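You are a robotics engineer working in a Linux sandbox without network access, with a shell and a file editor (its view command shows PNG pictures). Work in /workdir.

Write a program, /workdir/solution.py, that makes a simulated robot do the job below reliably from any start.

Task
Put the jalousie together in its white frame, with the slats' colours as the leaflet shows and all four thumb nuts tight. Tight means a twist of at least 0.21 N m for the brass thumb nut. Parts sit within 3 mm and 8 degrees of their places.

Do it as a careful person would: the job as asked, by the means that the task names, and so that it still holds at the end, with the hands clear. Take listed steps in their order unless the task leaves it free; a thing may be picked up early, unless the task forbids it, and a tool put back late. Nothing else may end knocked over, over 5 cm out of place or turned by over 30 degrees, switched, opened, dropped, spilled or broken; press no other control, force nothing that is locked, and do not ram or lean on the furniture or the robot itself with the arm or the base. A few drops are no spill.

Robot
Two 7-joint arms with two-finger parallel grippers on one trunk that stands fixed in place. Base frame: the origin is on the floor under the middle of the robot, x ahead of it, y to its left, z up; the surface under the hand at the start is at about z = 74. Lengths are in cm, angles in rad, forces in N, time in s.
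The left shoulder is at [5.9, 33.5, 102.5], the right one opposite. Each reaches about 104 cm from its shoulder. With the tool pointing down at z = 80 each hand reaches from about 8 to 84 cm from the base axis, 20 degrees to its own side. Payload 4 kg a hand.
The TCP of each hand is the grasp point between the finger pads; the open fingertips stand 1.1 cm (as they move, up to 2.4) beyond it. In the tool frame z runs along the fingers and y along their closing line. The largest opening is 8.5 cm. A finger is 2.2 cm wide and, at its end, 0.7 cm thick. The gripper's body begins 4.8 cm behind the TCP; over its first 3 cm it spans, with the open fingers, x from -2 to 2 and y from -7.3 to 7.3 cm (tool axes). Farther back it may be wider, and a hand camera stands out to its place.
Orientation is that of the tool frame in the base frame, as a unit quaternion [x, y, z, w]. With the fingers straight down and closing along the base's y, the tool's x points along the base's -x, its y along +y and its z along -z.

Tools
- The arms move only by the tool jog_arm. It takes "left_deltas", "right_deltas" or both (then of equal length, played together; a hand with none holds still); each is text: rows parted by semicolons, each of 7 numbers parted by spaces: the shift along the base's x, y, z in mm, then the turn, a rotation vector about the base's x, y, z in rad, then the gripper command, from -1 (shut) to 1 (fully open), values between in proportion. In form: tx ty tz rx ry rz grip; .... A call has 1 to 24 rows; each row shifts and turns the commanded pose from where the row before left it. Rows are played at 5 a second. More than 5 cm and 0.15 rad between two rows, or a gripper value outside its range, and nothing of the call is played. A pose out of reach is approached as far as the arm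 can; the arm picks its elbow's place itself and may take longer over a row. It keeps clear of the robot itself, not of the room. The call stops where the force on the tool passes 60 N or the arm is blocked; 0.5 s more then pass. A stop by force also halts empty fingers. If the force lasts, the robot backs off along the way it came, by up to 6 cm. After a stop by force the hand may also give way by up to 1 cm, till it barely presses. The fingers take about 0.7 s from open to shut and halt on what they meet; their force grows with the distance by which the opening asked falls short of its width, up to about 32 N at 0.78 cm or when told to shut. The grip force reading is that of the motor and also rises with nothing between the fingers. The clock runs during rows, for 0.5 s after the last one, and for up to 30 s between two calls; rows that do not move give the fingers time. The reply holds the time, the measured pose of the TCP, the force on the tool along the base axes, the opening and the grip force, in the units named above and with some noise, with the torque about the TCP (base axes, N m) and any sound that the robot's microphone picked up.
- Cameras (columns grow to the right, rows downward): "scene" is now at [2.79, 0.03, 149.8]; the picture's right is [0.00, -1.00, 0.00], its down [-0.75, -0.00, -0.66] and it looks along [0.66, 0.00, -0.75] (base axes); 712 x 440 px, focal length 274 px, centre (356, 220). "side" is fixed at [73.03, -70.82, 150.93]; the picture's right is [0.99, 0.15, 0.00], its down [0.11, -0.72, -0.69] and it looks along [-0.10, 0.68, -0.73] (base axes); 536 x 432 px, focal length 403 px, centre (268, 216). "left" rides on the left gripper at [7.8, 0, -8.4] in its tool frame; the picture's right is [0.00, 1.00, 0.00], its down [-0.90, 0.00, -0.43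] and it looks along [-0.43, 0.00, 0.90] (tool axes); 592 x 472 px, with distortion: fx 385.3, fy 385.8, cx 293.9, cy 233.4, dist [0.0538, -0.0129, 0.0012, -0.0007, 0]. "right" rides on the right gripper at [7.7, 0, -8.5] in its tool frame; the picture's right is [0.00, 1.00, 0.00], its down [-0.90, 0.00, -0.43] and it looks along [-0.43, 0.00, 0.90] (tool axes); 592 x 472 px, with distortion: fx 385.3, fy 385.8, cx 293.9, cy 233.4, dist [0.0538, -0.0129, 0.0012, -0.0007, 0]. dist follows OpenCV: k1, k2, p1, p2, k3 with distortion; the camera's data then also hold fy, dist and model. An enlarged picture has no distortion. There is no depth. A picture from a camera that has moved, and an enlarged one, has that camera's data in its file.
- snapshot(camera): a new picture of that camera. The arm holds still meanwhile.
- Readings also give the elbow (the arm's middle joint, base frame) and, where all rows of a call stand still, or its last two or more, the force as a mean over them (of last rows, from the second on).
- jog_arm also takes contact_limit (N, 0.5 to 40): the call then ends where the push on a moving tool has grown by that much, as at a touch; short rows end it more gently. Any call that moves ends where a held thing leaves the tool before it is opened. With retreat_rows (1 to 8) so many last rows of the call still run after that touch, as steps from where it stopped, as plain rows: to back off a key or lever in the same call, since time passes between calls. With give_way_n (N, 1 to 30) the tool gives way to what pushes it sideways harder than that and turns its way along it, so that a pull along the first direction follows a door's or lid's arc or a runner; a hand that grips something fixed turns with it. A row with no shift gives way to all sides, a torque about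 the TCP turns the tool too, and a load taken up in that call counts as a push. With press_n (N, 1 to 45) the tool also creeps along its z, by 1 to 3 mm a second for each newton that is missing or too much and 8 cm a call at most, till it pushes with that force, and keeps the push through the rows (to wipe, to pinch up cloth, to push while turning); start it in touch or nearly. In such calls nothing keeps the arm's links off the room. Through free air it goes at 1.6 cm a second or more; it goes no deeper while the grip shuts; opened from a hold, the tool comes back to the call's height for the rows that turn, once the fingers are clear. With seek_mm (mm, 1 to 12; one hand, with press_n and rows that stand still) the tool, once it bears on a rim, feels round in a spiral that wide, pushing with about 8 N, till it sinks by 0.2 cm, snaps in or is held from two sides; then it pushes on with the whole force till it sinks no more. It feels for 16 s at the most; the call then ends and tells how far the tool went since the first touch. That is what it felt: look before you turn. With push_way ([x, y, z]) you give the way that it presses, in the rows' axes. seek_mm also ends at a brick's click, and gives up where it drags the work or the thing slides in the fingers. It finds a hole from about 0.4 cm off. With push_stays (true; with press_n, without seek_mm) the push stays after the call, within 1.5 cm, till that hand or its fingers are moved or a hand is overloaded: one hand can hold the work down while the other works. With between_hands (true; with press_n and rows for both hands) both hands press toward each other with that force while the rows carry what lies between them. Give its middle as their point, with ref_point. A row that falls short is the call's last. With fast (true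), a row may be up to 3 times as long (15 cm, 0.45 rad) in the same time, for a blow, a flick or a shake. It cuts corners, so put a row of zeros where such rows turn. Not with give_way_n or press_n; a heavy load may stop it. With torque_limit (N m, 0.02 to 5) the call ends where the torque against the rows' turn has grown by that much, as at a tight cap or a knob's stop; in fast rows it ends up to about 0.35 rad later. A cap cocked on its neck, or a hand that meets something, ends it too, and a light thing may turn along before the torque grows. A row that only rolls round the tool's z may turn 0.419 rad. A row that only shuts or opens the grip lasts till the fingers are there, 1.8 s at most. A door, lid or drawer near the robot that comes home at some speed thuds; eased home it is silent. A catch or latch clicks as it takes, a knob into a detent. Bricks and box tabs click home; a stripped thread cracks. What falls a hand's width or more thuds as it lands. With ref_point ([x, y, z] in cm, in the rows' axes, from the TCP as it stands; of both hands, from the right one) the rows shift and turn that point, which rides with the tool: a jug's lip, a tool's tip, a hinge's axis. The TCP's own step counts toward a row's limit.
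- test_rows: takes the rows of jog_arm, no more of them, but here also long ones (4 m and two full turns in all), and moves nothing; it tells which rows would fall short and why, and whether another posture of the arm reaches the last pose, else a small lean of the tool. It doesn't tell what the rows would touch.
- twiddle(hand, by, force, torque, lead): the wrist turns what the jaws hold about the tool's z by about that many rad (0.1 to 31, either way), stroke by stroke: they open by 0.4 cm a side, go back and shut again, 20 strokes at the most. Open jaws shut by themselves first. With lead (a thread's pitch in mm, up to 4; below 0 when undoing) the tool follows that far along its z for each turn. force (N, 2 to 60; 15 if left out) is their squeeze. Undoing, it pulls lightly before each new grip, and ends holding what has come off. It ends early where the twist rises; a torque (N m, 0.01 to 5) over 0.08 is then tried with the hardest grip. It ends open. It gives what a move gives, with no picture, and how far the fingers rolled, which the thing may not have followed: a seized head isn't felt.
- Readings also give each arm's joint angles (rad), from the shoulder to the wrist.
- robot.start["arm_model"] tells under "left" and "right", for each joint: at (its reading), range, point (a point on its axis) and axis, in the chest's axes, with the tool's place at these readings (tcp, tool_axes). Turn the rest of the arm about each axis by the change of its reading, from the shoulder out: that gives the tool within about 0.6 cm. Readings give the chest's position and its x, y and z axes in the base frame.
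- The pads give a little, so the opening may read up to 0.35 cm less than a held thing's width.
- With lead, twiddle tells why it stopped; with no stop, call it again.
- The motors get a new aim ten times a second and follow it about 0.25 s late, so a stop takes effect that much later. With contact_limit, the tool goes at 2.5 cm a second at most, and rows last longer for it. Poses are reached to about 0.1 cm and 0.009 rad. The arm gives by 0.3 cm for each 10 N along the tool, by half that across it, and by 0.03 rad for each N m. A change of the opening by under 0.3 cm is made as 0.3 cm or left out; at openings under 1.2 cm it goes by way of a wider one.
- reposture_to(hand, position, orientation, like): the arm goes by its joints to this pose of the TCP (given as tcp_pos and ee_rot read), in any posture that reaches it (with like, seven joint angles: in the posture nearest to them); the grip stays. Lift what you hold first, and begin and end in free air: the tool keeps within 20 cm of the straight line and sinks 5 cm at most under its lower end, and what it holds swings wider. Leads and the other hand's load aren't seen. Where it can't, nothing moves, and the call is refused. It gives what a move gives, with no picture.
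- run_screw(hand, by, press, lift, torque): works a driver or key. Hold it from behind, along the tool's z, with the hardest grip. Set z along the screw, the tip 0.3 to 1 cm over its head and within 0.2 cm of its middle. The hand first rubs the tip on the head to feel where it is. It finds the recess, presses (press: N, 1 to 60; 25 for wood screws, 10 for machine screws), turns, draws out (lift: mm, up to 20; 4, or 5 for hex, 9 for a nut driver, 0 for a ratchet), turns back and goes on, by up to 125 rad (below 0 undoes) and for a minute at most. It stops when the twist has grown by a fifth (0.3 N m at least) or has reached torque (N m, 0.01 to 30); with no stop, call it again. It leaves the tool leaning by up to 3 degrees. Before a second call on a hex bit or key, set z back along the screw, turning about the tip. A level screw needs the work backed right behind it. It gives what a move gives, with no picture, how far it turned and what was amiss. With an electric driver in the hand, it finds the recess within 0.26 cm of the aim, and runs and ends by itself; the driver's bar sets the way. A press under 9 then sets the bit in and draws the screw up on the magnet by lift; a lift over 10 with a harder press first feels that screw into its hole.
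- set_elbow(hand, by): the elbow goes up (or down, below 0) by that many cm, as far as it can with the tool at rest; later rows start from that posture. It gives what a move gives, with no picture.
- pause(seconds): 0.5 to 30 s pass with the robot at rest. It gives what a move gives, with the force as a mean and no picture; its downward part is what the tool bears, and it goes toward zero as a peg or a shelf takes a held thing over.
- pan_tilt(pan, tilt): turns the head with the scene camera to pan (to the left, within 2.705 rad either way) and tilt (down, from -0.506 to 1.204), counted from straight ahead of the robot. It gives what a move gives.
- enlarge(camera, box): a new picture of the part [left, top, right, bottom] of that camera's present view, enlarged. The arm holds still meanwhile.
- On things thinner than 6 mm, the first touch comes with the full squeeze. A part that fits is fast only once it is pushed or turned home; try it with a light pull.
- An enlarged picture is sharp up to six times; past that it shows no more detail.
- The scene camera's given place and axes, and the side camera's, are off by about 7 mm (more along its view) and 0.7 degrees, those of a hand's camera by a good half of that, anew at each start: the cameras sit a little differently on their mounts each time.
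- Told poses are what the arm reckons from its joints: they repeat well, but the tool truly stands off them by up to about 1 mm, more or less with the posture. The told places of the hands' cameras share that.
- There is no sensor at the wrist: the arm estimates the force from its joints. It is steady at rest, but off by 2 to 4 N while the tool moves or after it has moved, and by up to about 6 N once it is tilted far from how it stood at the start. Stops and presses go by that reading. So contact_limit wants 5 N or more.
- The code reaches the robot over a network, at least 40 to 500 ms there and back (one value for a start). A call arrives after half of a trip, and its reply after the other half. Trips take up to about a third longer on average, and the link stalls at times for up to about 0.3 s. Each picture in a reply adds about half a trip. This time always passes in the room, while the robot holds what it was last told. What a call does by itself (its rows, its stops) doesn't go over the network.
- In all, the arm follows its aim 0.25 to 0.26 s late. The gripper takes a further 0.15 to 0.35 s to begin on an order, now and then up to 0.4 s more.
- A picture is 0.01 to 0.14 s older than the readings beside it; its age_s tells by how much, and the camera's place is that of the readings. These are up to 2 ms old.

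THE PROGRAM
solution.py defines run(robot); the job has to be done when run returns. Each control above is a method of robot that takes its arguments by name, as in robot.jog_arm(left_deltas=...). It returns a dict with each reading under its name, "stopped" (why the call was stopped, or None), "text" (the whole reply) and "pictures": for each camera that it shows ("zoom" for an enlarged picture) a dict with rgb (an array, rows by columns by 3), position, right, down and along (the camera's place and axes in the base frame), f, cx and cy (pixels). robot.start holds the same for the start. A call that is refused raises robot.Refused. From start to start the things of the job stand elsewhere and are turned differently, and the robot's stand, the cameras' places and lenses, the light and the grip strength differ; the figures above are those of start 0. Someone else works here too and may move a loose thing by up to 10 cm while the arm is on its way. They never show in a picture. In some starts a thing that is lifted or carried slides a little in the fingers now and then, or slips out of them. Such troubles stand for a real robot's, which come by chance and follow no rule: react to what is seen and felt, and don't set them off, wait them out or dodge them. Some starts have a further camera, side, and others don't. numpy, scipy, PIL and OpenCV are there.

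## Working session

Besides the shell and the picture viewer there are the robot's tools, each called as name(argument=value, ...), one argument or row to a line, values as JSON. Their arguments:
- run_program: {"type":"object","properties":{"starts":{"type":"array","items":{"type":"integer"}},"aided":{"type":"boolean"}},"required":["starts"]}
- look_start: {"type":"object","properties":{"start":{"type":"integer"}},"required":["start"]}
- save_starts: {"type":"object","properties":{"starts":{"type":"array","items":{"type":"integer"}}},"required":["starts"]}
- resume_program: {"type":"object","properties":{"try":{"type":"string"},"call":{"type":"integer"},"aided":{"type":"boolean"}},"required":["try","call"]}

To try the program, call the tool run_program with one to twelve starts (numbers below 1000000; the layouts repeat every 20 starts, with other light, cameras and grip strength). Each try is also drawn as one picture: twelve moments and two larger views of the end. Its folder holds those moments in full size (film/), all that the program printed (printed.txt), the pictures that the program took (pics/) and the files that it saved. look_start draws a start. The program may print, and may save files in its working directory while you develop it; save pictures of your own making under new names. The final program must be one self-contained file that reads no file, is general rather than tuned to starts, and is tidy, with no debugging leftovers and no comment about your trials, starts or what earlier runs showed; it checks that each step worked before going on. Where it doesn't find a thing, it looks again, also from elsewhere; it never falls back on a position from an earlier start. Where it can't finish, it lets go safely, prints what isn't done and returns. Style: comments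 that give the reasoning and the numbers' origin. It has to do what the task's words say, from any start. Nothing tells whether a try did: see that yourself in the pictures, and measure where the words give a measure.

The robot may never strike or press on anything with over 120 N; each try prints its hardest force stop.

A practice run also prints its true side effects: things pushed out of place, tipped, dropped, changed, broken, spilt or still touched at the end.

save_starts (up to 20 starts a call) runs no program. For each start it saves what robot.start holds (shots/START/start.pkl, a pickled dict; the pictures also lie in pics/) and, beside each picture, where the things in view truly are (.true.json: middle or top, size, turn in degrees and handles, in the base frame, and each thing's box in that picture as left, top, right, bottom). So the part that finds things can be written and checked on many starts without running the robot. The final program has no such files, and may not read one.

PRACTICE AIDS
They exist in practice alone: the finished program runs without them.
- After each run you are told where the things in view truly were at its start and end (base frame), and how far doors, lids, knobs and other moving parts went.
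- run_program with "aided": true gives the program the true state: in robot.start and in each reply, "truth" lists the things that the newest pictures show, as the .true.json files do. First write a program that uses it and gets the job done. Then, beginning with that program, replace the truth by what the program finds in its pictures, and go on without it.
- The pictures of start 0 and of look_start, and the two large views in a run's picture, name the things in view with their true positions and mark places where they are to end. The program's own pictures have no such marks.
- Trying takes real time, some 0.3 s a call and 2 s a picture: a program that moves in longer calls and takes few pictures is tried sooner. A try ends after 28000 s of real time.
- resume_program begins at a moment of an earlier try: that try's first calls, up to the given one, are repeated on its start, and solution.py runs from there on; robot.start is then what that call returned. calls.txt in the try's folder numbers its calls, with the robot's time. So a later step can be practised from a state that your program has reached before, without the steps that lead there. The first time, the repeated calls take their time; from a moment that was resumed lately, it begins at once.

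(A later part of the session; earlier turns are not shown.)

```bash
cd /workdir && wc -l src/*.py && cat src/a_geom.py
```

```text
  247 src/a_geom.py
  257 src/b_vision.py
  295 src/c_arm.py
  153 src/d_bench.py
  310 src/e_find.py
  483 src/f_job.py
 1745 total
"""Assemble the jalousie: eight slats in the leaflet's colours, two battens, four tight nuts.

Every part is found by fitting its drawn edges to pictures. The white frame is the gauge: it
calibrates the cameras, and a held part is measured against it just before it goes in.
Lengths are in cm, angles in degrees unless named otherwise, poses are 4 x 4 matrices.
"""
import functools
import itertools
from collections import namedtuple

import cv2
import numpy as np
from scipy import ndimage
from scipy.optimize import least_squares
from scipy.spatial.transform import Rotation

# ------------------------------------------------------------------------------------ poses

UP = np.array([0.0, 0.0, 1.0])


def pose(place=(0, 0, 0), axes=np.eye(3)):
    result = np.eye(4)
    result[:3, :3], result[:3, 3] = axes, place
    return result


def shift(x=0.0, y=0.0, z=0.0):
    return pose((x, y, z))


def turn(axis, degrees):
    return pose(axes=Rotation.from_euler(axis, degrees, degrees=True).as_matrix())


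def inverse(t):
    return np.linalg.inv(t)


def apply(t, points):
    return np.asarray(points) @ t[:3, :3].T + t[:3, 3]


def moved(t, by):
    """The pose t, shifted along the base's axes."""
    return pose(by) @ t


def twist(steps):
    """Poses from rows of (shift, rotation vector in rad)."""
    steps = np.asarray(steps, float)
    flat = steps.reshape(-1, 6)
    result = np.tile(np.eye(4), (len(flat), 1, 1))
    result[:, :3, :3], result[:, :3, 3] = Rotation.from_rotvec(flat[:, 3:]).as_matrix(), flat[:, :3]
    return result.reshape(steps.shape[:-1] + (4, 4))


def step(a, b):
    """Shift and rotation vector (rad) from pose a to pose b, along the base's axes."""
    return np.r_[b[:3, 3] - a[:3, 3], Rotation.from_matrix(b[:3, :3] @ a[:3, :3].T).as_rotvec()]


def stepped(t, by):
    return pose(t[:3, 3] + by[:3], Rotation.from_rotvec(by[3:]).as_matrix() @ t[:3, :3])


def apart(a, b):
    """Distance and angle between two poses."""
    by = step(a, b)
    return np.linalg.norm(by[:3]), np.degrees(np.linalg.norm(by[3:]))


def unit(v):
    return v / np.maximum(np.linalg.norm(v, axis=-1, keepdims=True), 1e-9)


def angle(a, b):
    return np.degrees(np.arccos(np.clip(unit(a) @ unit(b), -1, 1)))


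def tilt_of(t):
    """The orientation of a pose, swivelled until its x points along the base's."""
    return turn("z", -np.degrees(np.arctan2(t[1, 0], t[0, 0]))) @ pose(axes=t[:3, :3])


def spread(low, high, gap):
    """Middles of the equal pieces, none longer than gap, between low and high."""
    count = max(1, int(np.ceil(abs(high - low) / gap)))
    return low + (np.arange(count) + 0.5) / count * (high - low)


# ----------------------------------------------------------------------------------- shapes

def box(x, y, z):
    """An upright prism (outline, bottom, top) from three ranges."""
    return np.array([(x[0], y[0]), (x[1], y[0]), (x[1], y[1]), (x[0], y[1])], float), min(z), max(z)


def rod(sides, radius, z, at=(0, 0)):
    around = np.arange(sides) * 2 * np.pi / sides
    return radius * np.c_[np.cos(around), np.sin(around)] + at, min(z), max(z)


def ring(radius, centre, facing):
    """The rim of a round hole or stud, as marks (from, to, the normal of the face they lie in)."""
    corners = np.c_[rod(12, radius * 1.035, (0, 0))[0], np.zeros(12)] + centre   # 1 / cos 15 deg
    return [(a, b, facing * UP) for a, b in zip(corners, np.roll(corners, -1, 0))]


class Solid:
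    """A convex body: the planes that bound it (normal . x <= offset) and a ball around it."""

    def __init__(self, normals, offsets, centre, radius):
        self.normals, self.offsets, self.centre, self.radius = normals, offsets, centre, radius

    def placed(self, t):
        normals = self.normals @ t[:3, :3].T
        return Solid(normals, self.offsets + normals @ t[:3, 3], apply(t, self.centre), self.radius)

    def distance(self, points):
        """Never more than the true distance; below zero inside."""
        return (points @ self.normals.T - self.offsets).max(-1)

    def entry(self, origin, way, shrink=0.0):
        """The multiple of way at which a ray from origin enters the body; inf if it misses."""
        room = self.offsets - shrink - origin @ self.normals.T
        rate = way @ self.normals.T
        cross = room / np.where(np.abs(rate) < 1e-9, 1e-9, rate)
        first = np.where(rate <= -1e-9, cross, 0).max(-1)
        last = np.where(rate > -1e-9, cross, np.inf).min(-1)
        return np.where(first < last, first, np.inf)


class Shape:
    """A thing made of prisms, with sample points on its edges and faces, gap apart."""

    def __init__(self, prisms, marks=(), gap=0.5, drawn=True):
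        self.solids, self.corners, lines, patches = [], np.empty((0, 3)), [], []
        for outline, bottom, top in prisms:
            low, high = (np.c_[outline, np.full(len(outline), z)] for z in (bottom, top))
            corners = np.vstack([low, high])
            centre = corners.mean(0)
            out = unit(np.cross(np.roll(low, -1, 0) - low, UP))
            out *= np.sign(out[0] @ (low[0] - centre))
            solid = Solid(np.vstack([out, UP, -UP]), np.r_[(out * low).sum(1), top, -bottom],
                          centre, np.linalg.norm(corners - centre, axis=1).max())
            self.solids.append(solid)
            self.corners = np.vstack([self.corners, corners])
            for i in range(len(outline)):
                j = (i + 1) % len(outline)
                if drawn:       # the uprights of a round prism show only where they outline it
                    lines += [(low[i], low[j], out[i], -UP, True), (high[i], high[j], out[i], UP, True),
                              (low[i], high[i], out[i], out[i - 1], len(outline) <= 6)]
                grid = itertools.product(spread(0, 1, 1.5 * gap / np.linalg.norm(low[j] - low[i])),
                                         spread(0, top - bottom, 1.5 * gap))
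                patches.append(([low[i] + s * (low[j] - low[i]) + h * UP for s, h in grid], out[i],
                                np.linalg.norm(low[j] - low[i]) * (top - bottom)))
            grid = np.array(list(itertools.product(*(spread(c.min(), c.max(), 1.5 * gap) for c in outline.T))))
            grid = grid[((grid @ out[:, :2].T) < solid.offsets[:-2]).all(1)]
            area = cv2.contourArea(outline.astype(np.float32))
            patches += [(np.c_[grid, np.full(len(grid), z)], n, area) for z, n in ((bottom, -UP), (top, UP))]
        lines += [(np.array(a, float), np.array(b, float), n, n, True) for a, b, n in marks]
        samples = []
        for a, b, one, other, sharp in lines:
            along = spread(0, 1, gap / np.linalg.norm(b - a))
            samples += [(a + s * (b - a), (b - a) / len(along), one, other, sharp) for s in along]
        if samples:
            self.edge, self.piece, self.one, self.other, self.sharp = map(np.array, zip(*samples))
        self.face, self.facing, self.area = map(np.array, zip(*(
            (p, n, area / len(points)) for points, n, area in patches for p in points)))
        self.skin = np.vstack([self.corners, self.face] + ([self.edge] if drawn else []))

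    def placed(self, t):
        return [solid.placed(t) for solid in self.solids]

    def unhidden(self, points, eyes):
        """For each eye, the points that the thing's own bulk doesn't hide."""
        free = np.ones((len(eyes), len(points)), bool)
        for solid in self.solids if len(self.solids) > 1 else ():
            free &= solid.entry(points, eyes[:, None] - points, shrink=0.02) > 1
        return free

    def edges_seen(self, eyes):
        way = unit(eyes[:, None] - self.edge)
        one, other = (way * self.one).sum(-1), (way * self.other).sum(-1)
        # An edge between two faces is skipped where one of them is a mere sliver (under 7 deg).
        outline = (one > 0) != (other > 0)
        return (outline | (self.sharp & (np.minimum(one, other) > 0.12))) & self.unhidden(self.edge, eyes)

    def faces_seen(self, eyes):
        """For each eye, the area that each face sample shows to it."""
        facing = (unit(eyes[:, None] - self.face) * self.facing).sum(-1)
        return np.maximum(facing, 0) * self.area * self.unhidden(self.face, eyes)


# The kit's dimensions, measured in hand-camera pictures. The frame's origin is the middle of its
# top face; x runs along the slats (away from the robot), y along the battens (to the left).
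FRAME_HEIGHT = 4.28
SLOT_LEAN = 35                                  # from upright; the slots run down to the left
SLOT_MOUTHS = [-10.8 + 2.7 * k for k in range(8)]   # from the right, the leaflet's order of work
STUD_X, STUD_Y, STUD_TOP = 7.4, 12.4, 2.32
SIGNS = (1, -1)


def frame_marks():
    """The frame's clear edges: the rims of its top, the slots and the studs' ends."""
    marks, run = [], np.tan(np.radians(SLOT_LEAN))
    for s in SIGNS:
        marks += [((s * 8.8, -11, 0), (s * 8.8, 11, 0), UP),
                  ((-5.5, s * 13.7, -0.08), (5.5, s * 13.7, -0.08), UP),
                  ((-5.5, s * 11.5, -0.08), (5.5, s * 11.5, -0.08), UP)]
        for y in SLOT_MOUTHS:
            marks += [((s * 6.73, y - 0.25, 0), (s * 6.73, y + 0.25, 0), UP),
                      ((s * 5.85, y + 0.7, 0), (s * 5.85, y + 2.0, 0), UP)]
            for side in (y - 0.44, y + 0.44):
                marks += [((s * 6.0, side, 0), (s * 6.6, side, 0), UP),
                          ((s * 5.85, side + 0.6 * run, -0.6), (s * 5.85, side + 2.2 * run, -2.2), (-s, 0, 0))]
        for e in SIGNS:
            marks += ring(0.32, (s * STUD_X, e * STUD_Y, STUD_TOP), 1)
    return marks


FRAME_PRISMS = [prism for s in SIGNS for prism in (
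    box((s * 5.85, s * 8.8), (-13.7, 13.7), (-FRAME_HEIGHT, 0)),
    box((-5.85, 5.85), (s * 11.5, s * 13.7), (-FRAME_HEIGHT, -0.08)),
    *(rod(8, 0.42, (0, STUD_TOP), (s * STUD_X, e * STUD_Y)) for e in SIGNS))]
FRAME = Shape(FRAME_PRISMS, frame_marks(), gap=0.3, drawn=False)
FRAME_OUTLINE = Shape(FRAME_PRISMS, [m for m in frame_marks() if abs(m[1][0] - m[0][0]) + abs(m[1][1] - m[0][1]) > 1.2
                                     and m[0][2] > -0.1], gap=1.5, drawn=False)
# Slat and batten: x is the length, z the width of a slat and the thickness of a batten.
SLAT_SHAPE = Shape([box((-6.6, 6.6), (-0.3, 0.3), (-2.0, 2.0))], gap=0.5)
BATTEN_SHAPE = Shape([box((-13.7, 13.7), (-1.4, 1.4), (-0.5, 0.5))],
                     [m for s in SIGNS for e in SIGNS for m in ring(0.5, (s * STUD_Y, 0, e * 0.5), e)], gap=0.7)
# A nut is a hexagon (2.5 across its flats, which face y) on a round collar; z is its axis.
NUT_SHAPE = Shape([rod(6, 1.443, (-0.2, 0.9)), rod(12, 0.85, (-0.9, -0.2))],
                  [m for e in SIGNS for m in ring(0.42, (0, 0, e * 0.9), e)], gap=0.35)

# The wooden fixtures are mere obstacles: the frame's corner brackets, the slats' rack and the
# battens' tray, each from the point of the table under the middle of what it holds.
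BRACKETS = Shape([prism for s in SIGNS for e in SIGNS for prism in (
    box((s * 3.9, s * 10.2), (e * 13.7, e * 15.1), (0, 1.3)),
    box((s * 8.8, s * 10.2), (e * 9.8, e * 13.7), (0, 1.3)))], gap=9, drawn=False)
RACK = Shape([box((-7.5, 7.5), (-11, 11), (0, 0.8))]
             + [box((s * 4.0, s * 5.5), (-10.9, 10.9), (0.8, 2.0)) for s in SIGNS], gap=9, drawn=False)
TRAY = Shape([box((-9.9, 9.9), (-13.5, 5.4), (0, 0.8))]
             + [box((s * 6.5, s * 7.5), (-5.1, 5.1), (0.8, 1.8)) for s in SIGNS], gap=9, drawn=False)
IN_RACK, ON_TRAY = 2.8, 2.3     # height of a waiting slat's and batten's middle over the table
```

```bash
cd /workdir && cat src/b_vision.py src/c_arm.py
```

```text
# ----------------------------------------------------------------------------------- vision

FAR = 1000.0        # the depth of a pixel that shows no known solid


class View:
    """A picture with its camera. mount corrects the told place, in the camera's own axes."""

    def __init__(self, picture, mount=np.eye(4), blind=()):
        u, _, v = np.linalg.svd(np.c_[picture["right"], picture["down"], picture["along"]])
        self.told = pose(picture["position"], u @ v)
        self.pose = self.told @ mount
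        self.focal = np.array([picture["f"], picture.get("fy") or picture["f"]], float)
        self.centre = np.array([picture["cx"], picture["cy"]]) - 0.5    # pixel corner to middle
        self.dist = picture.get("dist")
        self.image = cv2.GaussianBlur(picture["rgb"].astype(np.float32), (0, 0), 0.8)
        self.height, self.width = self.image.shape[:2]
        self.blind = list(blind)        # the robot's own solids, as they stood for this picture
        self.cache = {}

    @property
    def eye(self):
        return self.pose[:3, 3]

    def project(self, points):
        """Pixels and depths of points."""
        local = (points - self.eye) @ self.pose[:3, :3]
        depth = np.maximum(local[..., 2], 0.01)
        x, y = local[..., 0] / depth, local[..., 1] / depth
        if self.dist is not None:
            k1, k2, p1, p2, k3 = self.dist
            r2 = np.minimum(x * x + y * y, 1.5)     # the polynomial holds inside the picture only
            gain = 1 + r2 * (k1 + r2 * (k2 + r2 * k3))
            x, y = (x * gain + 2 * p1 * x * y + p2 * (r2 + 2 * x * x),
                    y * gain + 2 * p2 * x * y + p1 * (r2 + 2 * y * y))
        return np.stack([x, y], -1) * self.focal + self.centre, depth

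    def rays(self, pixels):
        """Directions through pixels, scaled to unit depth."""
        flat = (np.asarray(pixels, float) - self.centre) / self.focal
        if self.dist is not None:
            flat = cv2.undistortPoints(flat.reshape(-1, 1, 2), np.eye(3), np.array(self.dist)).reshape(flat.shape)
        return np.concatenate([flat, np.ones_like(flat[..., :1])], -1) @ self.pose[:3, :3].T

    def at_height(self, pixels, z):
        rays = self.rays(pixels)
        return self.eye + rays * ((z - self.eye[2]) / rays[..., 2:])

    def index(self, pixels):
        """Rows and columns of pixels, and which of them lie in the picture."""
        u, v = pixels[..., 0], pixels[..., 1]
        inside = (u > 2) & (u < self.width - 3) & (v > 2) & (v < self.height - 3)
        return np.where(inside, v + 0.5, 0).astype(int), np.where(inside, u + 0.5, 0).astype(int), inside

    def scale(self, point):
        """Pixels to the cm at a point."""
        return self.focal[0] / np.linalg.norm(point - self.eye)

    def depths(self, solids):
        """The depth of the nearest solid at each pixel, worked out at every third one and widened."""
        rays = self.rays(np.stack(np.meshgrid(np.arange(1, self.width + 2, 3), np.arange(1, self.height + 2, 3)), -1))
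        ways, depth = unit(rays), np.full(rays.shape[:2], FAR, np.float32)
        for solid in solids:
            to = solid.centre - self.eye
            near = ways @ to >= np.sqrt(to @ to - solid.radius ** 2) if to @ to > solid.radius ** 2 else depth > 0
            if solid.distance(self.eye) > 0:
                depth[near] = np.minimum(depth[near], solid.entry(self.eye, rays[near]))
        return cv2.erode(depth, np.ones((3, 3))).repeat(3, 0).repeat(3, 1)[:self.height, :self.width]

    def tint(self, colour):
        """From -1 to 1: how surely each pixel has the colour. The rules hold at any exposure."""
        if colour not in self.cache:
            r, g, b = np.moveaxis(self.image, -1, 0) + 4
            if colour == "teal":        # red is 0.2 to 0.7 of green in teal, over 0.8 of it in the table
                sure = np.minimum((0.68 - r / g) / 0.12, (b / g - 0.66) / 0.14)
            elif colour == "white":     # no hue, and lighter than the picture's middle grey
                grey = self.image.mean(-1)
                sure = np.minimum((0.25 - np.abs(r - b) / g) / 0.06, (grey / np.median(grey) - 1.0) / 0.15)
            else:                       # blue is 0.55 red - 18 in the wood, 0.4 red - 40 in paint and brass
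                red = np.maximum(r, g / 0.8)    # as it would be if it weren't clipped
                sure = np.minimum((np.maximum(0.5 * red - 33, 0.03 * red + 5) - b) / 10, (0.24 - np.abs(g / r - 0.77)) / 0.05)
            self.cache[colour] = np.clip(sure, -1, 1)
        return self.cache[colour]

    def may_be(self, colour):
        """The pixels that aren't clearly of another colour. Shade and glare leave little but the hue."""
        r, g, b = np.moveaxis(self.image, -1, 0) + 4
        return {"teal": r < 0.8 * g, "yellow": (b < 0.8 * r) & (g < 1.05 * r), "white": np.abs(r - b) < 0.3 * g}[colour]

    def edge_maps(self, reach):
        """For 8 directions of an edge's normal: from 0 to 1, whether one lies within reach pixels."""
        if "edges" not in self.cache:
            gx, gy = (cv2.Sobel(self.image, -1, *order, scale=1 / 8) for order in ((1, 0), (0, 1)))
            split = ((gx * gx - gy * gy) + 2j * gx * gy).mean(-1)
            power = np.abs(split)       # half strength at 3 grey levels a pixel, thrice the grain
            self.cache["edges"] = [(power / (power + 9) * np.maximum(np.cos(np.angle(split) - k * np.pi / 4), 0) ** 2)
                                   .astype(np.float32) for k in range(8)]
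        disc = cv2.getStructuringElement(cv2.MORPH_ELLIPSE, (2 * int(reach / 2) + 1,) * 2)
        return np.array([cv2.GaussianBlur(cv2.dilate(m, disc), (0, 0), max(reach / 2, 0.5)) for m in self.cache["edges"]])

    def find_edges(self, points, pieces, reach):
        """Across each drawn edge sample, the nearest strong edge: its pixel, normal, and if found."""
        start = self.project(points)[0]
        along = unit(self.project(points + 0.1 * pieces)[0] - start)
        normal = along[:, ::-1] * (-1, 1)
        offsets = np.arange(-np.ceil(reach) - 1, np.ceil(reach) + 1.1, 0.5)
        profile = 0
        for side in (-1.5, 0, 1.5):     # three lines side by side calm the grain
            grid = (start[:, None] + offsets[:, None] * normal[:, None] + side * along[:, None]).astype(np.float32)
            profile = profile + cv2.remap(self.image, grid[..., 0], grid[..., 1], cv2.INTER_LINEAR) / 3
        slope = np.sqrt(((profile[:, 2:] - profile[:, :-2]) ** 2).mean(-1))
        before, peak, after = slope[:, :-2], slope[:, 1:-1], slope[:, 2:]
        merit = ((peak >= before) & (peak > after) & (peak > 2)) * np.minimum(peak, 12) / (1 + (offsets[2:-2] / reach) ** 2)
        best = np.arange(len(points)), merit.argmax(1)
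        bend = np.minimum(before[best] - 2 * peak[best] + after[best], -1e-6)
        found = offsets[2:-2][best[1]] + 0.25 * (before[best] - after[best]) / bend
        return start + found[:, None] * normal, normal, merit[best] > 0


class Fit:
    """Matches one shape to some views. solids may hide it; twins are those of its own colour."""

    def __init__(self, views, shape, colour, solids=(), twins=()):
        self.views, self.shape, self.colour = views, shape, colour
        self.depths = [view.depths(list(solids) + view.blind) for view in views]
        # Colour that a twin accounts for is no sign of this thing.
        self.tints = [np.minimum(view.tint(colour), view.depths(twins) == FAR) for view in views]

    def look_up(self, view, depths, points):
        """Pixels of points, their rows and columns, and which of them are in plain sight."""
        pixels, depth = view.project(points)
        rows, columns, inside = view.index(pixels)
        return pixels, rows, columns, inside & (depth < depths[rows, columns] - 0.1)

    def score(self, poses, maps):
        """How well each pose (families x members) explains edges and colour; about 1 at best."""
        shape, total = self.shape, 0
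        axes, places = poses[..., :3, :3].swapaxes(-1, -2), poses[..., None, :3, 3]
        for view, depths, (edges, tint) in zip(self.views, self.depths, maps):
            eyes = np.einsum("nij,nj->ni", axes[:, 0], view.eye - places[:, 0, 0])
            seen, areas = shape.edges_seen(eyes), shape.faces_seen(eyes)
            some = seen.any(0)
            points = shape.edge[some] @ axes + places
            pixels, rows, columns, free = self.look_up(view, depths, points)
            way = view.project(points[:, :1] + shape.piece[some] @ axes[:, :1])[0] - pixels[:, :1]
            bins = np.round(np.arctan2(way[..., 1], way[..., 0]) * 8 / np.pi + 4).astype(int) % 8
            length = np.linalg.norm(way, axis=-1) / view.scale(places[0, 0, 0]) * seen[:, None, some]
            # A hidden sample counts nothing; one in sight gains only above a third of a full edge.
            total = total + (free * length * (edges[bins, rows, columns] - 0.35)).sum(-1) / self.outline
            some = areas.any(0)
            _, rows, columns, free = self.look_up(view, depths, shape.face[some] @ axes + places)
            total = total + (free * areas[:, None, some] * tint[rows, columns]).sum(-1) / shape.area.sum() * 2
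        return total / len(self.views)

    @property
    def outline(self):
        return np.linalg.norm(self.shape.piece, axis=1).sum() / 2

    def maps(self, reach, near):
        """Edge and colour maps that forgive an error of reach cm at the point near."""
        pixels = [min(reach * view.scale(near), 24) for view in self.views]
        return [(view.edge_maps(n), cv2.GaussianBlur(tint, (0, 0), max(n / 2, 0.5)))
                for view, tint, n in zip(self.views, self.tints, pixels)]

    def search(self, seeds, reach, level=False, keep=24):
        """Climb from the best seeds (families x members, reach cm apart); poses, the best first.

        With level, the thing only slides and swivels as on a table.
        """
        random = np.random.default_rng(0)
        near = seeds[..., :3, 3].mean((0, 1))
        maps = self.maps(reach, near)
        chunks = np.array_split(seeds, min(len(seeds), 1 + seeds[..., 0, 0].size // 3000))
        scores = np.concatenate([self.score(chunk, maps) for chunk in chunks])
        poses = self.distinct(seeds.reshape(-1, 4, 4), scores.ravel(), reach, keep)
        # A turn's step is sized to move the farthest corner as much as a shift's does.
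        levers = np.array([np.linalg.norm(np.delete(self.shape.corners, k, 1), axis=1).max() for k in range(3)])
        sizes = np.r_[1, 1, 0, 0, 0, 1 / levers.max()] if level else np.r_[1, 1, 1, 1 / levers]
        while reach > 0.06:
            for _ in range(3):
                steps = random.normal(size=(len(poses), 32, 6)) * sizes * reach * 0.5
                steps[:, 0] = 0
                if level:
                    steps = (steps.reshape(len(poses), -1, 3) @ poses[:, :3, :3]).reshape(steps.shape)
                tries = poses[:, None] @ twist(steps)
                scores = self.score(tries, maps)
                poses, scores = tries[np.arange(len(poses)), scores.argmax(1)], scores.max(1)
            reach *= 0.6
            poses, maps = self.distinct(poses, scores, reach, keep), self.maps(reach, near)
        return poses

    def distinct(self, poses, scores, gap, count):
        """The best poses, leaving out those that put the shape where a better one does."""
        kept, clouds = [], np.empty((0,) + self.shape.corners.shape)
        for i in np.argsort(-scores)[:40 * count]:
            corners = apply(poses[i], self.shape.corners)
            if not (np.linalg.norm(clouds[:, :, None] - corners, axis=-1).min(-1).max(-1) < gap).any():
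                kept.append(poses[i])
                clouds = np.concatenate([clouds, corners[None]])
                if len(kept) == count:
                    break
        return np.array(kept)

    def matches(self, t, reach):
        """For each view: the edge samples in sight, and where the picture has their edges."""
        for view, depths in zip(self.views, self.depths):
            points = apply(t, self.shape.edge)
            use = self.shape.edges_seen(apply(inverse(t), view.eye)[None])[0] & self.look_up(view, depths, points)[3]
            if use.any():
                yield view, self.shape.edge[use], *view.find_edges(
                    points[use], self.shape.piece[use] @ t[:3, :3].T, max(1.2, reach * view.scale(t[:3, 3])))

    def adjust(self, guess, slack, level=False, reaches=(0.2, 0.12, 0.07, 0.04)):
        """Least squares on the edges. slack: how far the guess may be off, in three shifts and three
        turns, along the thing's own axes or, with level, along the base's."""
        sizes = np.r_[slack[:3], np.radians(slack[3:])]

        def place(x):
            return stepped(guess, x * sizes) if level else guess @ twist(x * sizes)

        def misses(x):
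            gaps = self.gaps(place(x), matches)
            # Cauchy's loss at half a pixel: a wrong edge hardly pulls. The slack acts as a prior.
            return np.r_[np.sign(gaps) * np.sqrt(np.log1p((gaps / 0.5) ** 2)), x]

        best = np.zeros(6)
        for reach in reaches:
            matches = list(self.matches(place(best), reach))
            best = least_squares(misses, best, max_nfev=15).x
        return place(best)

    @staticmethod
    def gaps(t, matches):
        return np.concatenate([[]] + [((view.project(apply(t, points))[0] - found) * normal).sum(1)[ok]
                                      for view, points, found, normal, ok in matches])

    def quality(self, t):
        """The shares of edge samples in sight that meet an edge, and of face samples that may have the colour."""
        met = drawn = shown = tinted = 0
        for match in self.matches(t, 0.06):
            met += (np.abs(self.gaps(t, [match])) < max(1.0, 0.05 * match[0].scale(t[:3, 3]))).sum()
            drawn += len(match[1])
        for view, depths in zip(self.views, self.depths):
            _, rows, columns, free = self.look_up(view, depths, apply(t, self.shape.face))
            areas = self.shape.faces_seen(apply(inverse(t), view.eye)[None])[0] * free
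            shown, tinted = shown + areas.sum(), tinted + areas @ view.may_be(self.colour)[rows, columns]
        # The floors keep a thing that is all but out of sight from passing.
        return met / max(drawn, 0.1 * len(self.shape.edge)), tinted / max(shown, 0.01 * self.shape.area.sum())


def grid_of(t, reach_x, reach_y, gap, yaws=(0,)):
    """Seeds round the pose t: one family for each yaw, its members shifted over a level grid."""
    shifts = [(x, y, 0, 0, 0, 0) for x in spread(-reach_x, reach_x, gap) for y in spread(-reach_y, reach_y, gap)]
    shifts.sort(key=np.linalg.norm)
    return np.array([twist(shifts) @ stepped(t, np.r_[0, 0, 0, 0, 0, np.radians(yaw)]) for yaw in yaws])


# ------------------------------------------------------------------------------------- arms

class Trouble(Exception):
    """A step went wrong; a fresh look and another try may mend it."""
< truncated lines 264-266 >
...n, with its camera on the far side
WIDE = 8.5                  # the largest opening
HOVER = 7.0                 # this far back along the tool, the hand camera has a grip point mid-picture


def attitude(yaw=0, lean=0, roll=0):
    """A tool orientation; lean brings the wrist toward the robot, roll takes it to the right."""
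    return turn("z", yaw) @ turn("x", roll) @ turn("y", -lean) @ DOWN


def back(distance):
    return shift(z=-distance)


def fingertip(gap):
    """How far the tips stand beyond the TCP: 2.4 nearly shut, 1.1 wide open, on the linkage's arc."""
    return 2.38 - 1.28 * (max(gap - 1.5, 0) / 7) ** 2


@functools.lru_cache(None)
def gripper(gap):
    """The hand as boxes in the tool's axes, from its data sheet and from pictures of it."""
    tip, inner = fingertip(gap), gap / 2
    # A finger in steps from its chamfered end: half width, thickness, from and to behind the tip.
    finger = ((0.7, 0.7, 0, 0.4), (1.1, 0.75, 0.4, 2.0), (1.1, 1.4, 2.0, 3.8), (1.4, 2.4, 3.8, 4.6), (1.9, 3.4, 4.6, 6.0))
    prisms = [box((-half, half), (s * inner, s * (inner + thick)), (tip - start, tip - end))
              for half, thick, start, end in finger for s in SIGNS]
    knuckle = max(6.4, inner + 3.1)
    prisms += [box((-2, 2), (-max(5, inner + 3.1), max(5, inner + 3.1)), (tip - 6, tip - 7.2)),
               box((-2, 2), (-knuckle, knuckle), (tip - 7.2, -7.8)),
               box((-4, 4), (-6.4, 6.4), (-7.8, -10)), box((-4.6, 4.6), (-4.6, 4.6), (-10, -20)),
               box((5.8, 9.8), (-2, 2), (-6.4, -11.5)),         # the camera
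               box((-6.2, -3), (-1.7, 1.7), (-7.3, -11.5)),     # the block opposite
               box((4, 8), (-4.6, 4.6), (-14, -19))]            # the wrist's white housing
    return Shape(prisms, gap=1.0, drawn=False)


def between(a, b, shares):
    """Tool poses from a to b. Tilt and yaw blend apart, so the wrist never goes the long way round."""
    ends = []
    for t in (a, b):
        tilt = unit(np.cross(-UP, t[:3, 2])) * np.radians(angle(-UP, t[:3, 2]))
        ahead = Rotation.from_rotvec(-tilt).apply(t[:3, 0])
        ends.append(np.r_[t[:3, 3], tilt, np.arctan2(ahead[1], ahead[0])])
    blend = ends[0] + np.asarray(shares)[:, None] * (ends[1] - ends[0])
    return twist(blend[:, :6]) @ twist(blend[:, 6:] * (0, 0, 0, 0, 0, 1)) @ DOWN


def trace(corners, pace):
    """One pose for each row of a way through the corners. A still row at each keeps it from being cut."""
    poses = []
    for a, b in zip(corners, corners[1:]):
        rough = between(a, b, np.linspace(0, 1, 5))
        swept = sum(apart(*pair)[1] for pair in zip(rough, rough[1:]))
        count = int(np.ceil(max(apart(a, b)[0] / pace, swept / min(7.5, 4 * pace))))    # a row may turn 8.6 deg
        if apart(a, b)[0] + swept > 1e-3:
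            poses += [*between(a, b, np.arange(1, count + 1) / count), b]
    return poses or [corners[-1]]


class Arm:
    """One arm: its reach, its commanded pose (aim), and the part it holds (at grasp, from the tool)."""

    HOME = [0, 0.5, 0, 1.8, 0, 0.8, 0]      # joint angles with the elbow up and the wrist untwisted

    def __init__(self, link, name):
        self.link, self.name, self.side = link, name, 1 if name == "left" else -1
        model = link.robot.start["arm_model"][name]
        joints = np.array(model["point"] + [model["tcp"]]) + link.robot.start["chest position"]
        self.shoulder = joints[1]
        self.upper, self.fore, self.hand = np.linalg.norm(np.diff(joints[[1, 3, 5, 7]], axis=0), axis=1)
        self.home = pose((32, 58 * self.side, 100)) @ DOWN      # beside the work, out of the head's sight
        self.camera = inverse(self.pose) @ View(link.robot.start["pictures"][name]).told
        self.aim, self.asked = self.pose, WIDE
        self.held = self.grasp = self.width = None

    def reading(self, what):
        return np.array(self.link.last[self.name + "_" + what])

    @property
    def pose(self):
        return pose(self.reading("tcp_pos"), Rotation.from_quat(self.reading("ee_rot")).as_matrix())

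    @property
    def gap(self):
        return float(self.reading("finger_gap"))

    def solids(self):
        return gripper(round(self.gap, 1)).placed(self.pose)

    def strain(self, poses):
        """How awkward tool poses are with the elbow up: 0 at ease, 4 at a joint's limit, inf beyond reach."""
        way = poses[..., :3, 2]
        to = poses[..., :3, 3] - self.hand * way - self.shoulder
        reach = np.linalg.norm(to, axis=-1, keepdims=True)
        hinge = unit(np.cross((0, 0.15 * self.side, 1), to))
        along = np.clip((self.upper ** 2 - self.fore ** 2 + reach ** 2) / (2 * reach), -self.upper, self.upper)
        forearm = to - along * unit(to) - np.sqrt(self.upper ** 2 - along ** 2) * np.cross(unit(to), hinge)
        wrist = np.cross(forearm, way)
        bend, swing, roll = (np.degrees(np.arccos(np.clip((unit(a) * unit(b)).sum(-1), -1, 1))) for a, b in (
            (forearm, way), (hinge, wrist), (wrist, -poses[..., :3, 1])))
        reach, full = reach[..., 0], self.upper + self.fore
        # Each term is 1 where its joint is as near its end, or the wrist as near straight, as works well.
        terms = ((reach - full + 9) / 7.5, (36 - reach) / 10, (35 - bend) / 22, (bend - 85) / 25,
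                 (swing - 30) / 90, (roll - 30) / 120, (way[..., 2] + 0.7) / 0.35)
        return np.where(reach < full - 0.9, 4 * sum(np.maximum(term, 0) ** 2 for term in terms), np.inf)

    def raised(self, t, level):
        """The pose t at no less than this height; a stretched arm has to draw in as it rises."""
        t = moved(t, max(0, level - t[2, 3]) * UP)
        inward = unit((self.shoulder - t[:3, 3]) * (1, 1, 0))
        ways = np.array([moved(t, distance * inward) for distance in np.arange(0, 6, 0.5)])
        return ways[np.isfinite(self.strain(ways)).argmax()]

    def rows(self, poses, gaps=()):
        """The rows from the present aim through the poses, as the robot takes them."""
        steps = [step(a, b) for a, b in zip([self.aim, *poses], poses)]
        return {self.name + "_deltas": ";".join(
            " ".join("%.5f" % v for v in (*by[:3] * 10, *by[3:], 2 * gap / WIDE - 1))
            for by, gap in zip(steps, gaps or itertools.repeat(self.asked)))}

    def play(self, poses, gaps=(), give=0.45, **options):
        """Go through the poses, one to a row; tells whether the last was reached without a stop.

        gaps: the jaws' opening in each row; give: how far a load may keep the tool from its aim.
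        """
        for first in range(0, len(poses), 24):
            batch, openings = poses[first:first + 24], gaps[first:first + 24]
            reply = self.link.call("jog_arm", **self.rows(batch, openings), **options)
            self.asked = openings[-1] if openings else self.asked
            # A row out of reach isn't reported as a stop, but like one it resets the commanded pose.
            distance, degrees = apart(self.pose, batch[-1])
            arrived = not reply["stopped"] and distance < give and degrees < 6 * give
            self.aim = batch[-1] if arrived else self.pose
            if self.held and self.gap < 0.4 * self.width:
                part = self.let_go()
                part.lose()
                raise Trouble("a %s slipped out of the %s hand" % (part.kind.name, self.name))
            if not arrived:
                return False
        return True

    def move(self, *corners, pace=4.0):
        if not self.play(trace([self.aim, *corners], pace)):
            raise Trouble("the %s arm stopped short (%s)" % (self.name, self.link.last["stopped"]))

    def toward(self, target):
        """The aim that brings the measured pose to target: the joints stick by up to a millimetre."""
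        return stepped(self.aim, step(self.pose, target))

    def settle(self, target):
        for _ in range(3):
            distance, degrees = apart(self.pose, target)
            if distance < 0.035 and degrees < 0.13:
                break
            self.move(self.toward(target), pace=2.0)

    def feel(self, target, limit=7, pace=0.2):
        """Creep to target, stopping at a touch; tells how far short of it the tool is, along its way.

        The force reading wanders by 4 N, hence the limit. At 1 cm/s a stop comes 2.5 mm late: 8 N more.
        """
        way = unit(target[:3, 3] - self.pose[:3, 3])
        self.play(trace([self.aim, self.toward(target)], pace), contact_limit=limit)
        return way @ (target[:3, 3] - self.pose[:3, 3])

    def jaws(self, gap):
        self.play([self.aim], [gap], give=1.0)

    def let_go(self):
        """Book the held part as lying where the hand has it."""
        part, self.held = self.held, None
        part.pose = self.pose @ self.grasp
        return part

    def can_follow(self, poses):
        """The robot's own verdict on a way: it knows the present posture and the other arm."""
        some = [poses[i] for i in sorted(set(np.linspace(0, len(poses) - 1, 24).round().astype(int)))]
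        return self.name + " hand would fall short" not in self.link.robot.test_rows(**self.rows(some))

    def swing_to(self, target):
        """Go by the joints, which also untwists the arm. For free air only."""
        try:
            self.link.call("reposture_to", hand=self.name, position=target[:3, 3].tolist(), like=self.HOME,
                           orientation=Rotation.from_matrix(target[:3, :3]).as_quat().tolist())
        except self.link.robot.Refused as why:
            raise Trouble("the %s arm has no way to its pose (%s)" % (self.name, why))
        self.aim = target if apart(self.pose, target)[0] < 0.45 else self.pose


class Link:
    """The robot and its latest readings."""

    def __init__(self, robot):
        self.robot, self.last = robot, robot.start

    def call(self, control, **arguments):
        self.last = {**self.last, **getattr(self.robot, control)(**arguments)}
        return self.last


# ------------------------------------------------------------------------------------ parts

# tool: the tool's pose in the part's axes; width: what the jaws then span; opening: to get round it.
Grip = namedtuple("Grip", "tool width opening cost")
# flips: turns that leave it looking the same; turns: orientations to search from, a reach apart at
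# its ends; viewing: camera distance that shows it whole; least: cm2 of its colour worth a look.
Kind = namedtuple("Kind", "name shape flips turns reach viewing least")


def bar_grip(top, sink, lean, along, width):
    """The tool over a bar's top face, with the fingertips' lowest corner sink below that face."""
    slant = np.radians(abs(lean))
    past = (sink - 0.7 * np.sin(slant)) / np.cos(slant)
    return shift(along, 0, top) @ attitude(lean=lean) @ back(fingertip(width) - past)


def turns(yaws, pitches, rolls):
    return np.array([turn("z", a) @ turn("y", b) @ turn("x", c) for a in yaws for b in pitches for c in rolls])


BAR_FLIPS = np.array([np.eye(4)] + [turn(axis, 180) for axis in "xyz"])
SLAT = Kind("slat", SLAT_SHAPE, BAR_FLIPS,
            turns(range(0, 180, 10), (0, 12, -12, 25, -25), range(0, 180, 30)), 1.0, 25, 3.0)
BATTEN = Kind("batten", BATTEN_SHAPE, BAR_FLIPS,
              turns(range(0, 180, 6), (0, 6, -6, 13, -13), range(0, 180, 45)), 1.0, 32, 15.0)
NUT = Kind("nut", NUT_SHAPE, turns(range(0, 360, 60), [0], [0]),
           np.array([t @ turn("z", spin) for spin in (0, 20, 40) for t in [np.eye(4), DOWN, *(
               turn("z", a) @ turn("y", b) for b in range(22, 160, 22) for a in range(0, 360, 24))]]), 0.5, 19, 1.0)

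# A slat is held by its top 1.3 cm: then it is 1.5 cm into its slot before the fingers near the frame.
# An opening of 1.8 leaves 6 mm to the slat and 8 mm to its neighbours in the rack.
SLOT_GRIPS = [Grip(bar_grip(2, 1.3, lean, 0, 0.6), 0.6, 1.8, abs(lean - 15) / 20) for lean in (15, 25, 5, 35)]
FACE_GRIPS = [Grip(bar_grip(2, sink, lean, along, 0.6), 0.6, 1.8, abs(lean - 15) / 20 + abs(along) / 2 + 3 * (1.3 - sink))
              for lean in (15, 0, 30, -15, 45, -30) for along in (0, 2, -2, 4, -4) for sink in (1.3, 0.8)]
# A slat that lies flat can only be taken by its edges, with the tips just off the table.
EDGE_GRIPS = [Grip(turn("x", 90) @ bar_grip(0.3, sink, lean, along, 4.0), 4.0, opening,
                   abs(lean - 10) / 20 + abs(along) / 4 + 3 * (0.9 - sink) + (5.0 - opening))
              for lean in (0, 15, -15, 30) for along in (-2.5, 2.5, -4.5, 4.5, 0)
              for sink in (0.9, 0.5, 0.35) for opening in (5.0, 4.5)]
BATTEN_GRIPS = [Grip(bar_grip(0.5, sink, lean, along, 2.8), 2.8, 4.0, abs(lean - 20) / 30 + abs(along) / 3 + 2 * (1.2 - sink))
                for lean in (20, 10, 30, 0, 40, -15) for along in (0, -3, 3) for sink in (1.2, 0.8)]
SIDE_GRIPS = [Grip(turn("x", 90) @ bar_grip(1.4, 1.3, lean, along, 1.0), 1.0, 2.2, 2 + abs(along) / 3)
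              for lean in (0, 15, 30) for along in (0, -4, 4)]


def nut_grip(lean, past, spin=0):
    """The tips end past cm beyond the hexagon's middle: at 0.75 they clear the batten by 2.5 mm.

    The jaws close farthest, to 2.52, and hold steadiest where they meet two of its corners.
    """
    width = 2.9 * np.cos(np.radians(30 - abs(spin)))
    return Grip(turn("z", 30 + spin) @ shift(z=0.35) @ attitude(lean=lean) @ back(fingertip(width) - past),
                width, width + 1.2, abs(lean) / 60 + abs(spin) / 30 + 3 * (0.75 - past))


WRENCH_GRIPS = [nut_grip(lean, past) for lean in (0, 10, 20, 30, 40, 45) for past in (0.75, 0.5)]
ANY_NUT_GRIPS = [nut_grip(lean, past, spin) for lean in range(-165, 181, 15) for past in (0.75, 0.4)
                 for spin in (0, 15, -15, 30)]


# Tilts at which a part may be let go on the table, the best first. A batten on its narrow side tips over
# from 20 degrees on. A nut rights itself from up to 38 degrees; one that is upside down is too far round
# for a single grip, and first goes on its side. A nut is tilted about the line that its jaws close along.
SLAT_RESTS = [np.eye(4)]
BATTEN_RESTS = turns([0], [0], (0, 45, -45))
NUT_RESTS, NUT_SIDE_RESTS = ([turn("y", tilt) @ turn("z", spin) for tilt in tilts for spin in (-30, -60)]
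                             for tilts in ((0, 18, -18), (90, 105)))


class Part:
    """A loose part. pose is None while it isn't found; sure once a hand camera has measured it."""

    def __init__(self, kind, colour):
        self.kind, self.colour = kind, colour
        self.pose = self.last_place = None
        self.sure = self.fitted = False
        self.blocked = 0        # how often no grip fitted it

    def lose(self):
        if self.pose is not None:
            self.last_place = self.pose[:3, 3]
        self.pose, self.sure = None, False

    def nearest_flip(self, t, like):
        """The pose t, relabelled by the part's symmetry to be nearest to like."""
        return min(t @ self.kind.flips, key=lambda flipped: apart(flipped, like)[1])
```

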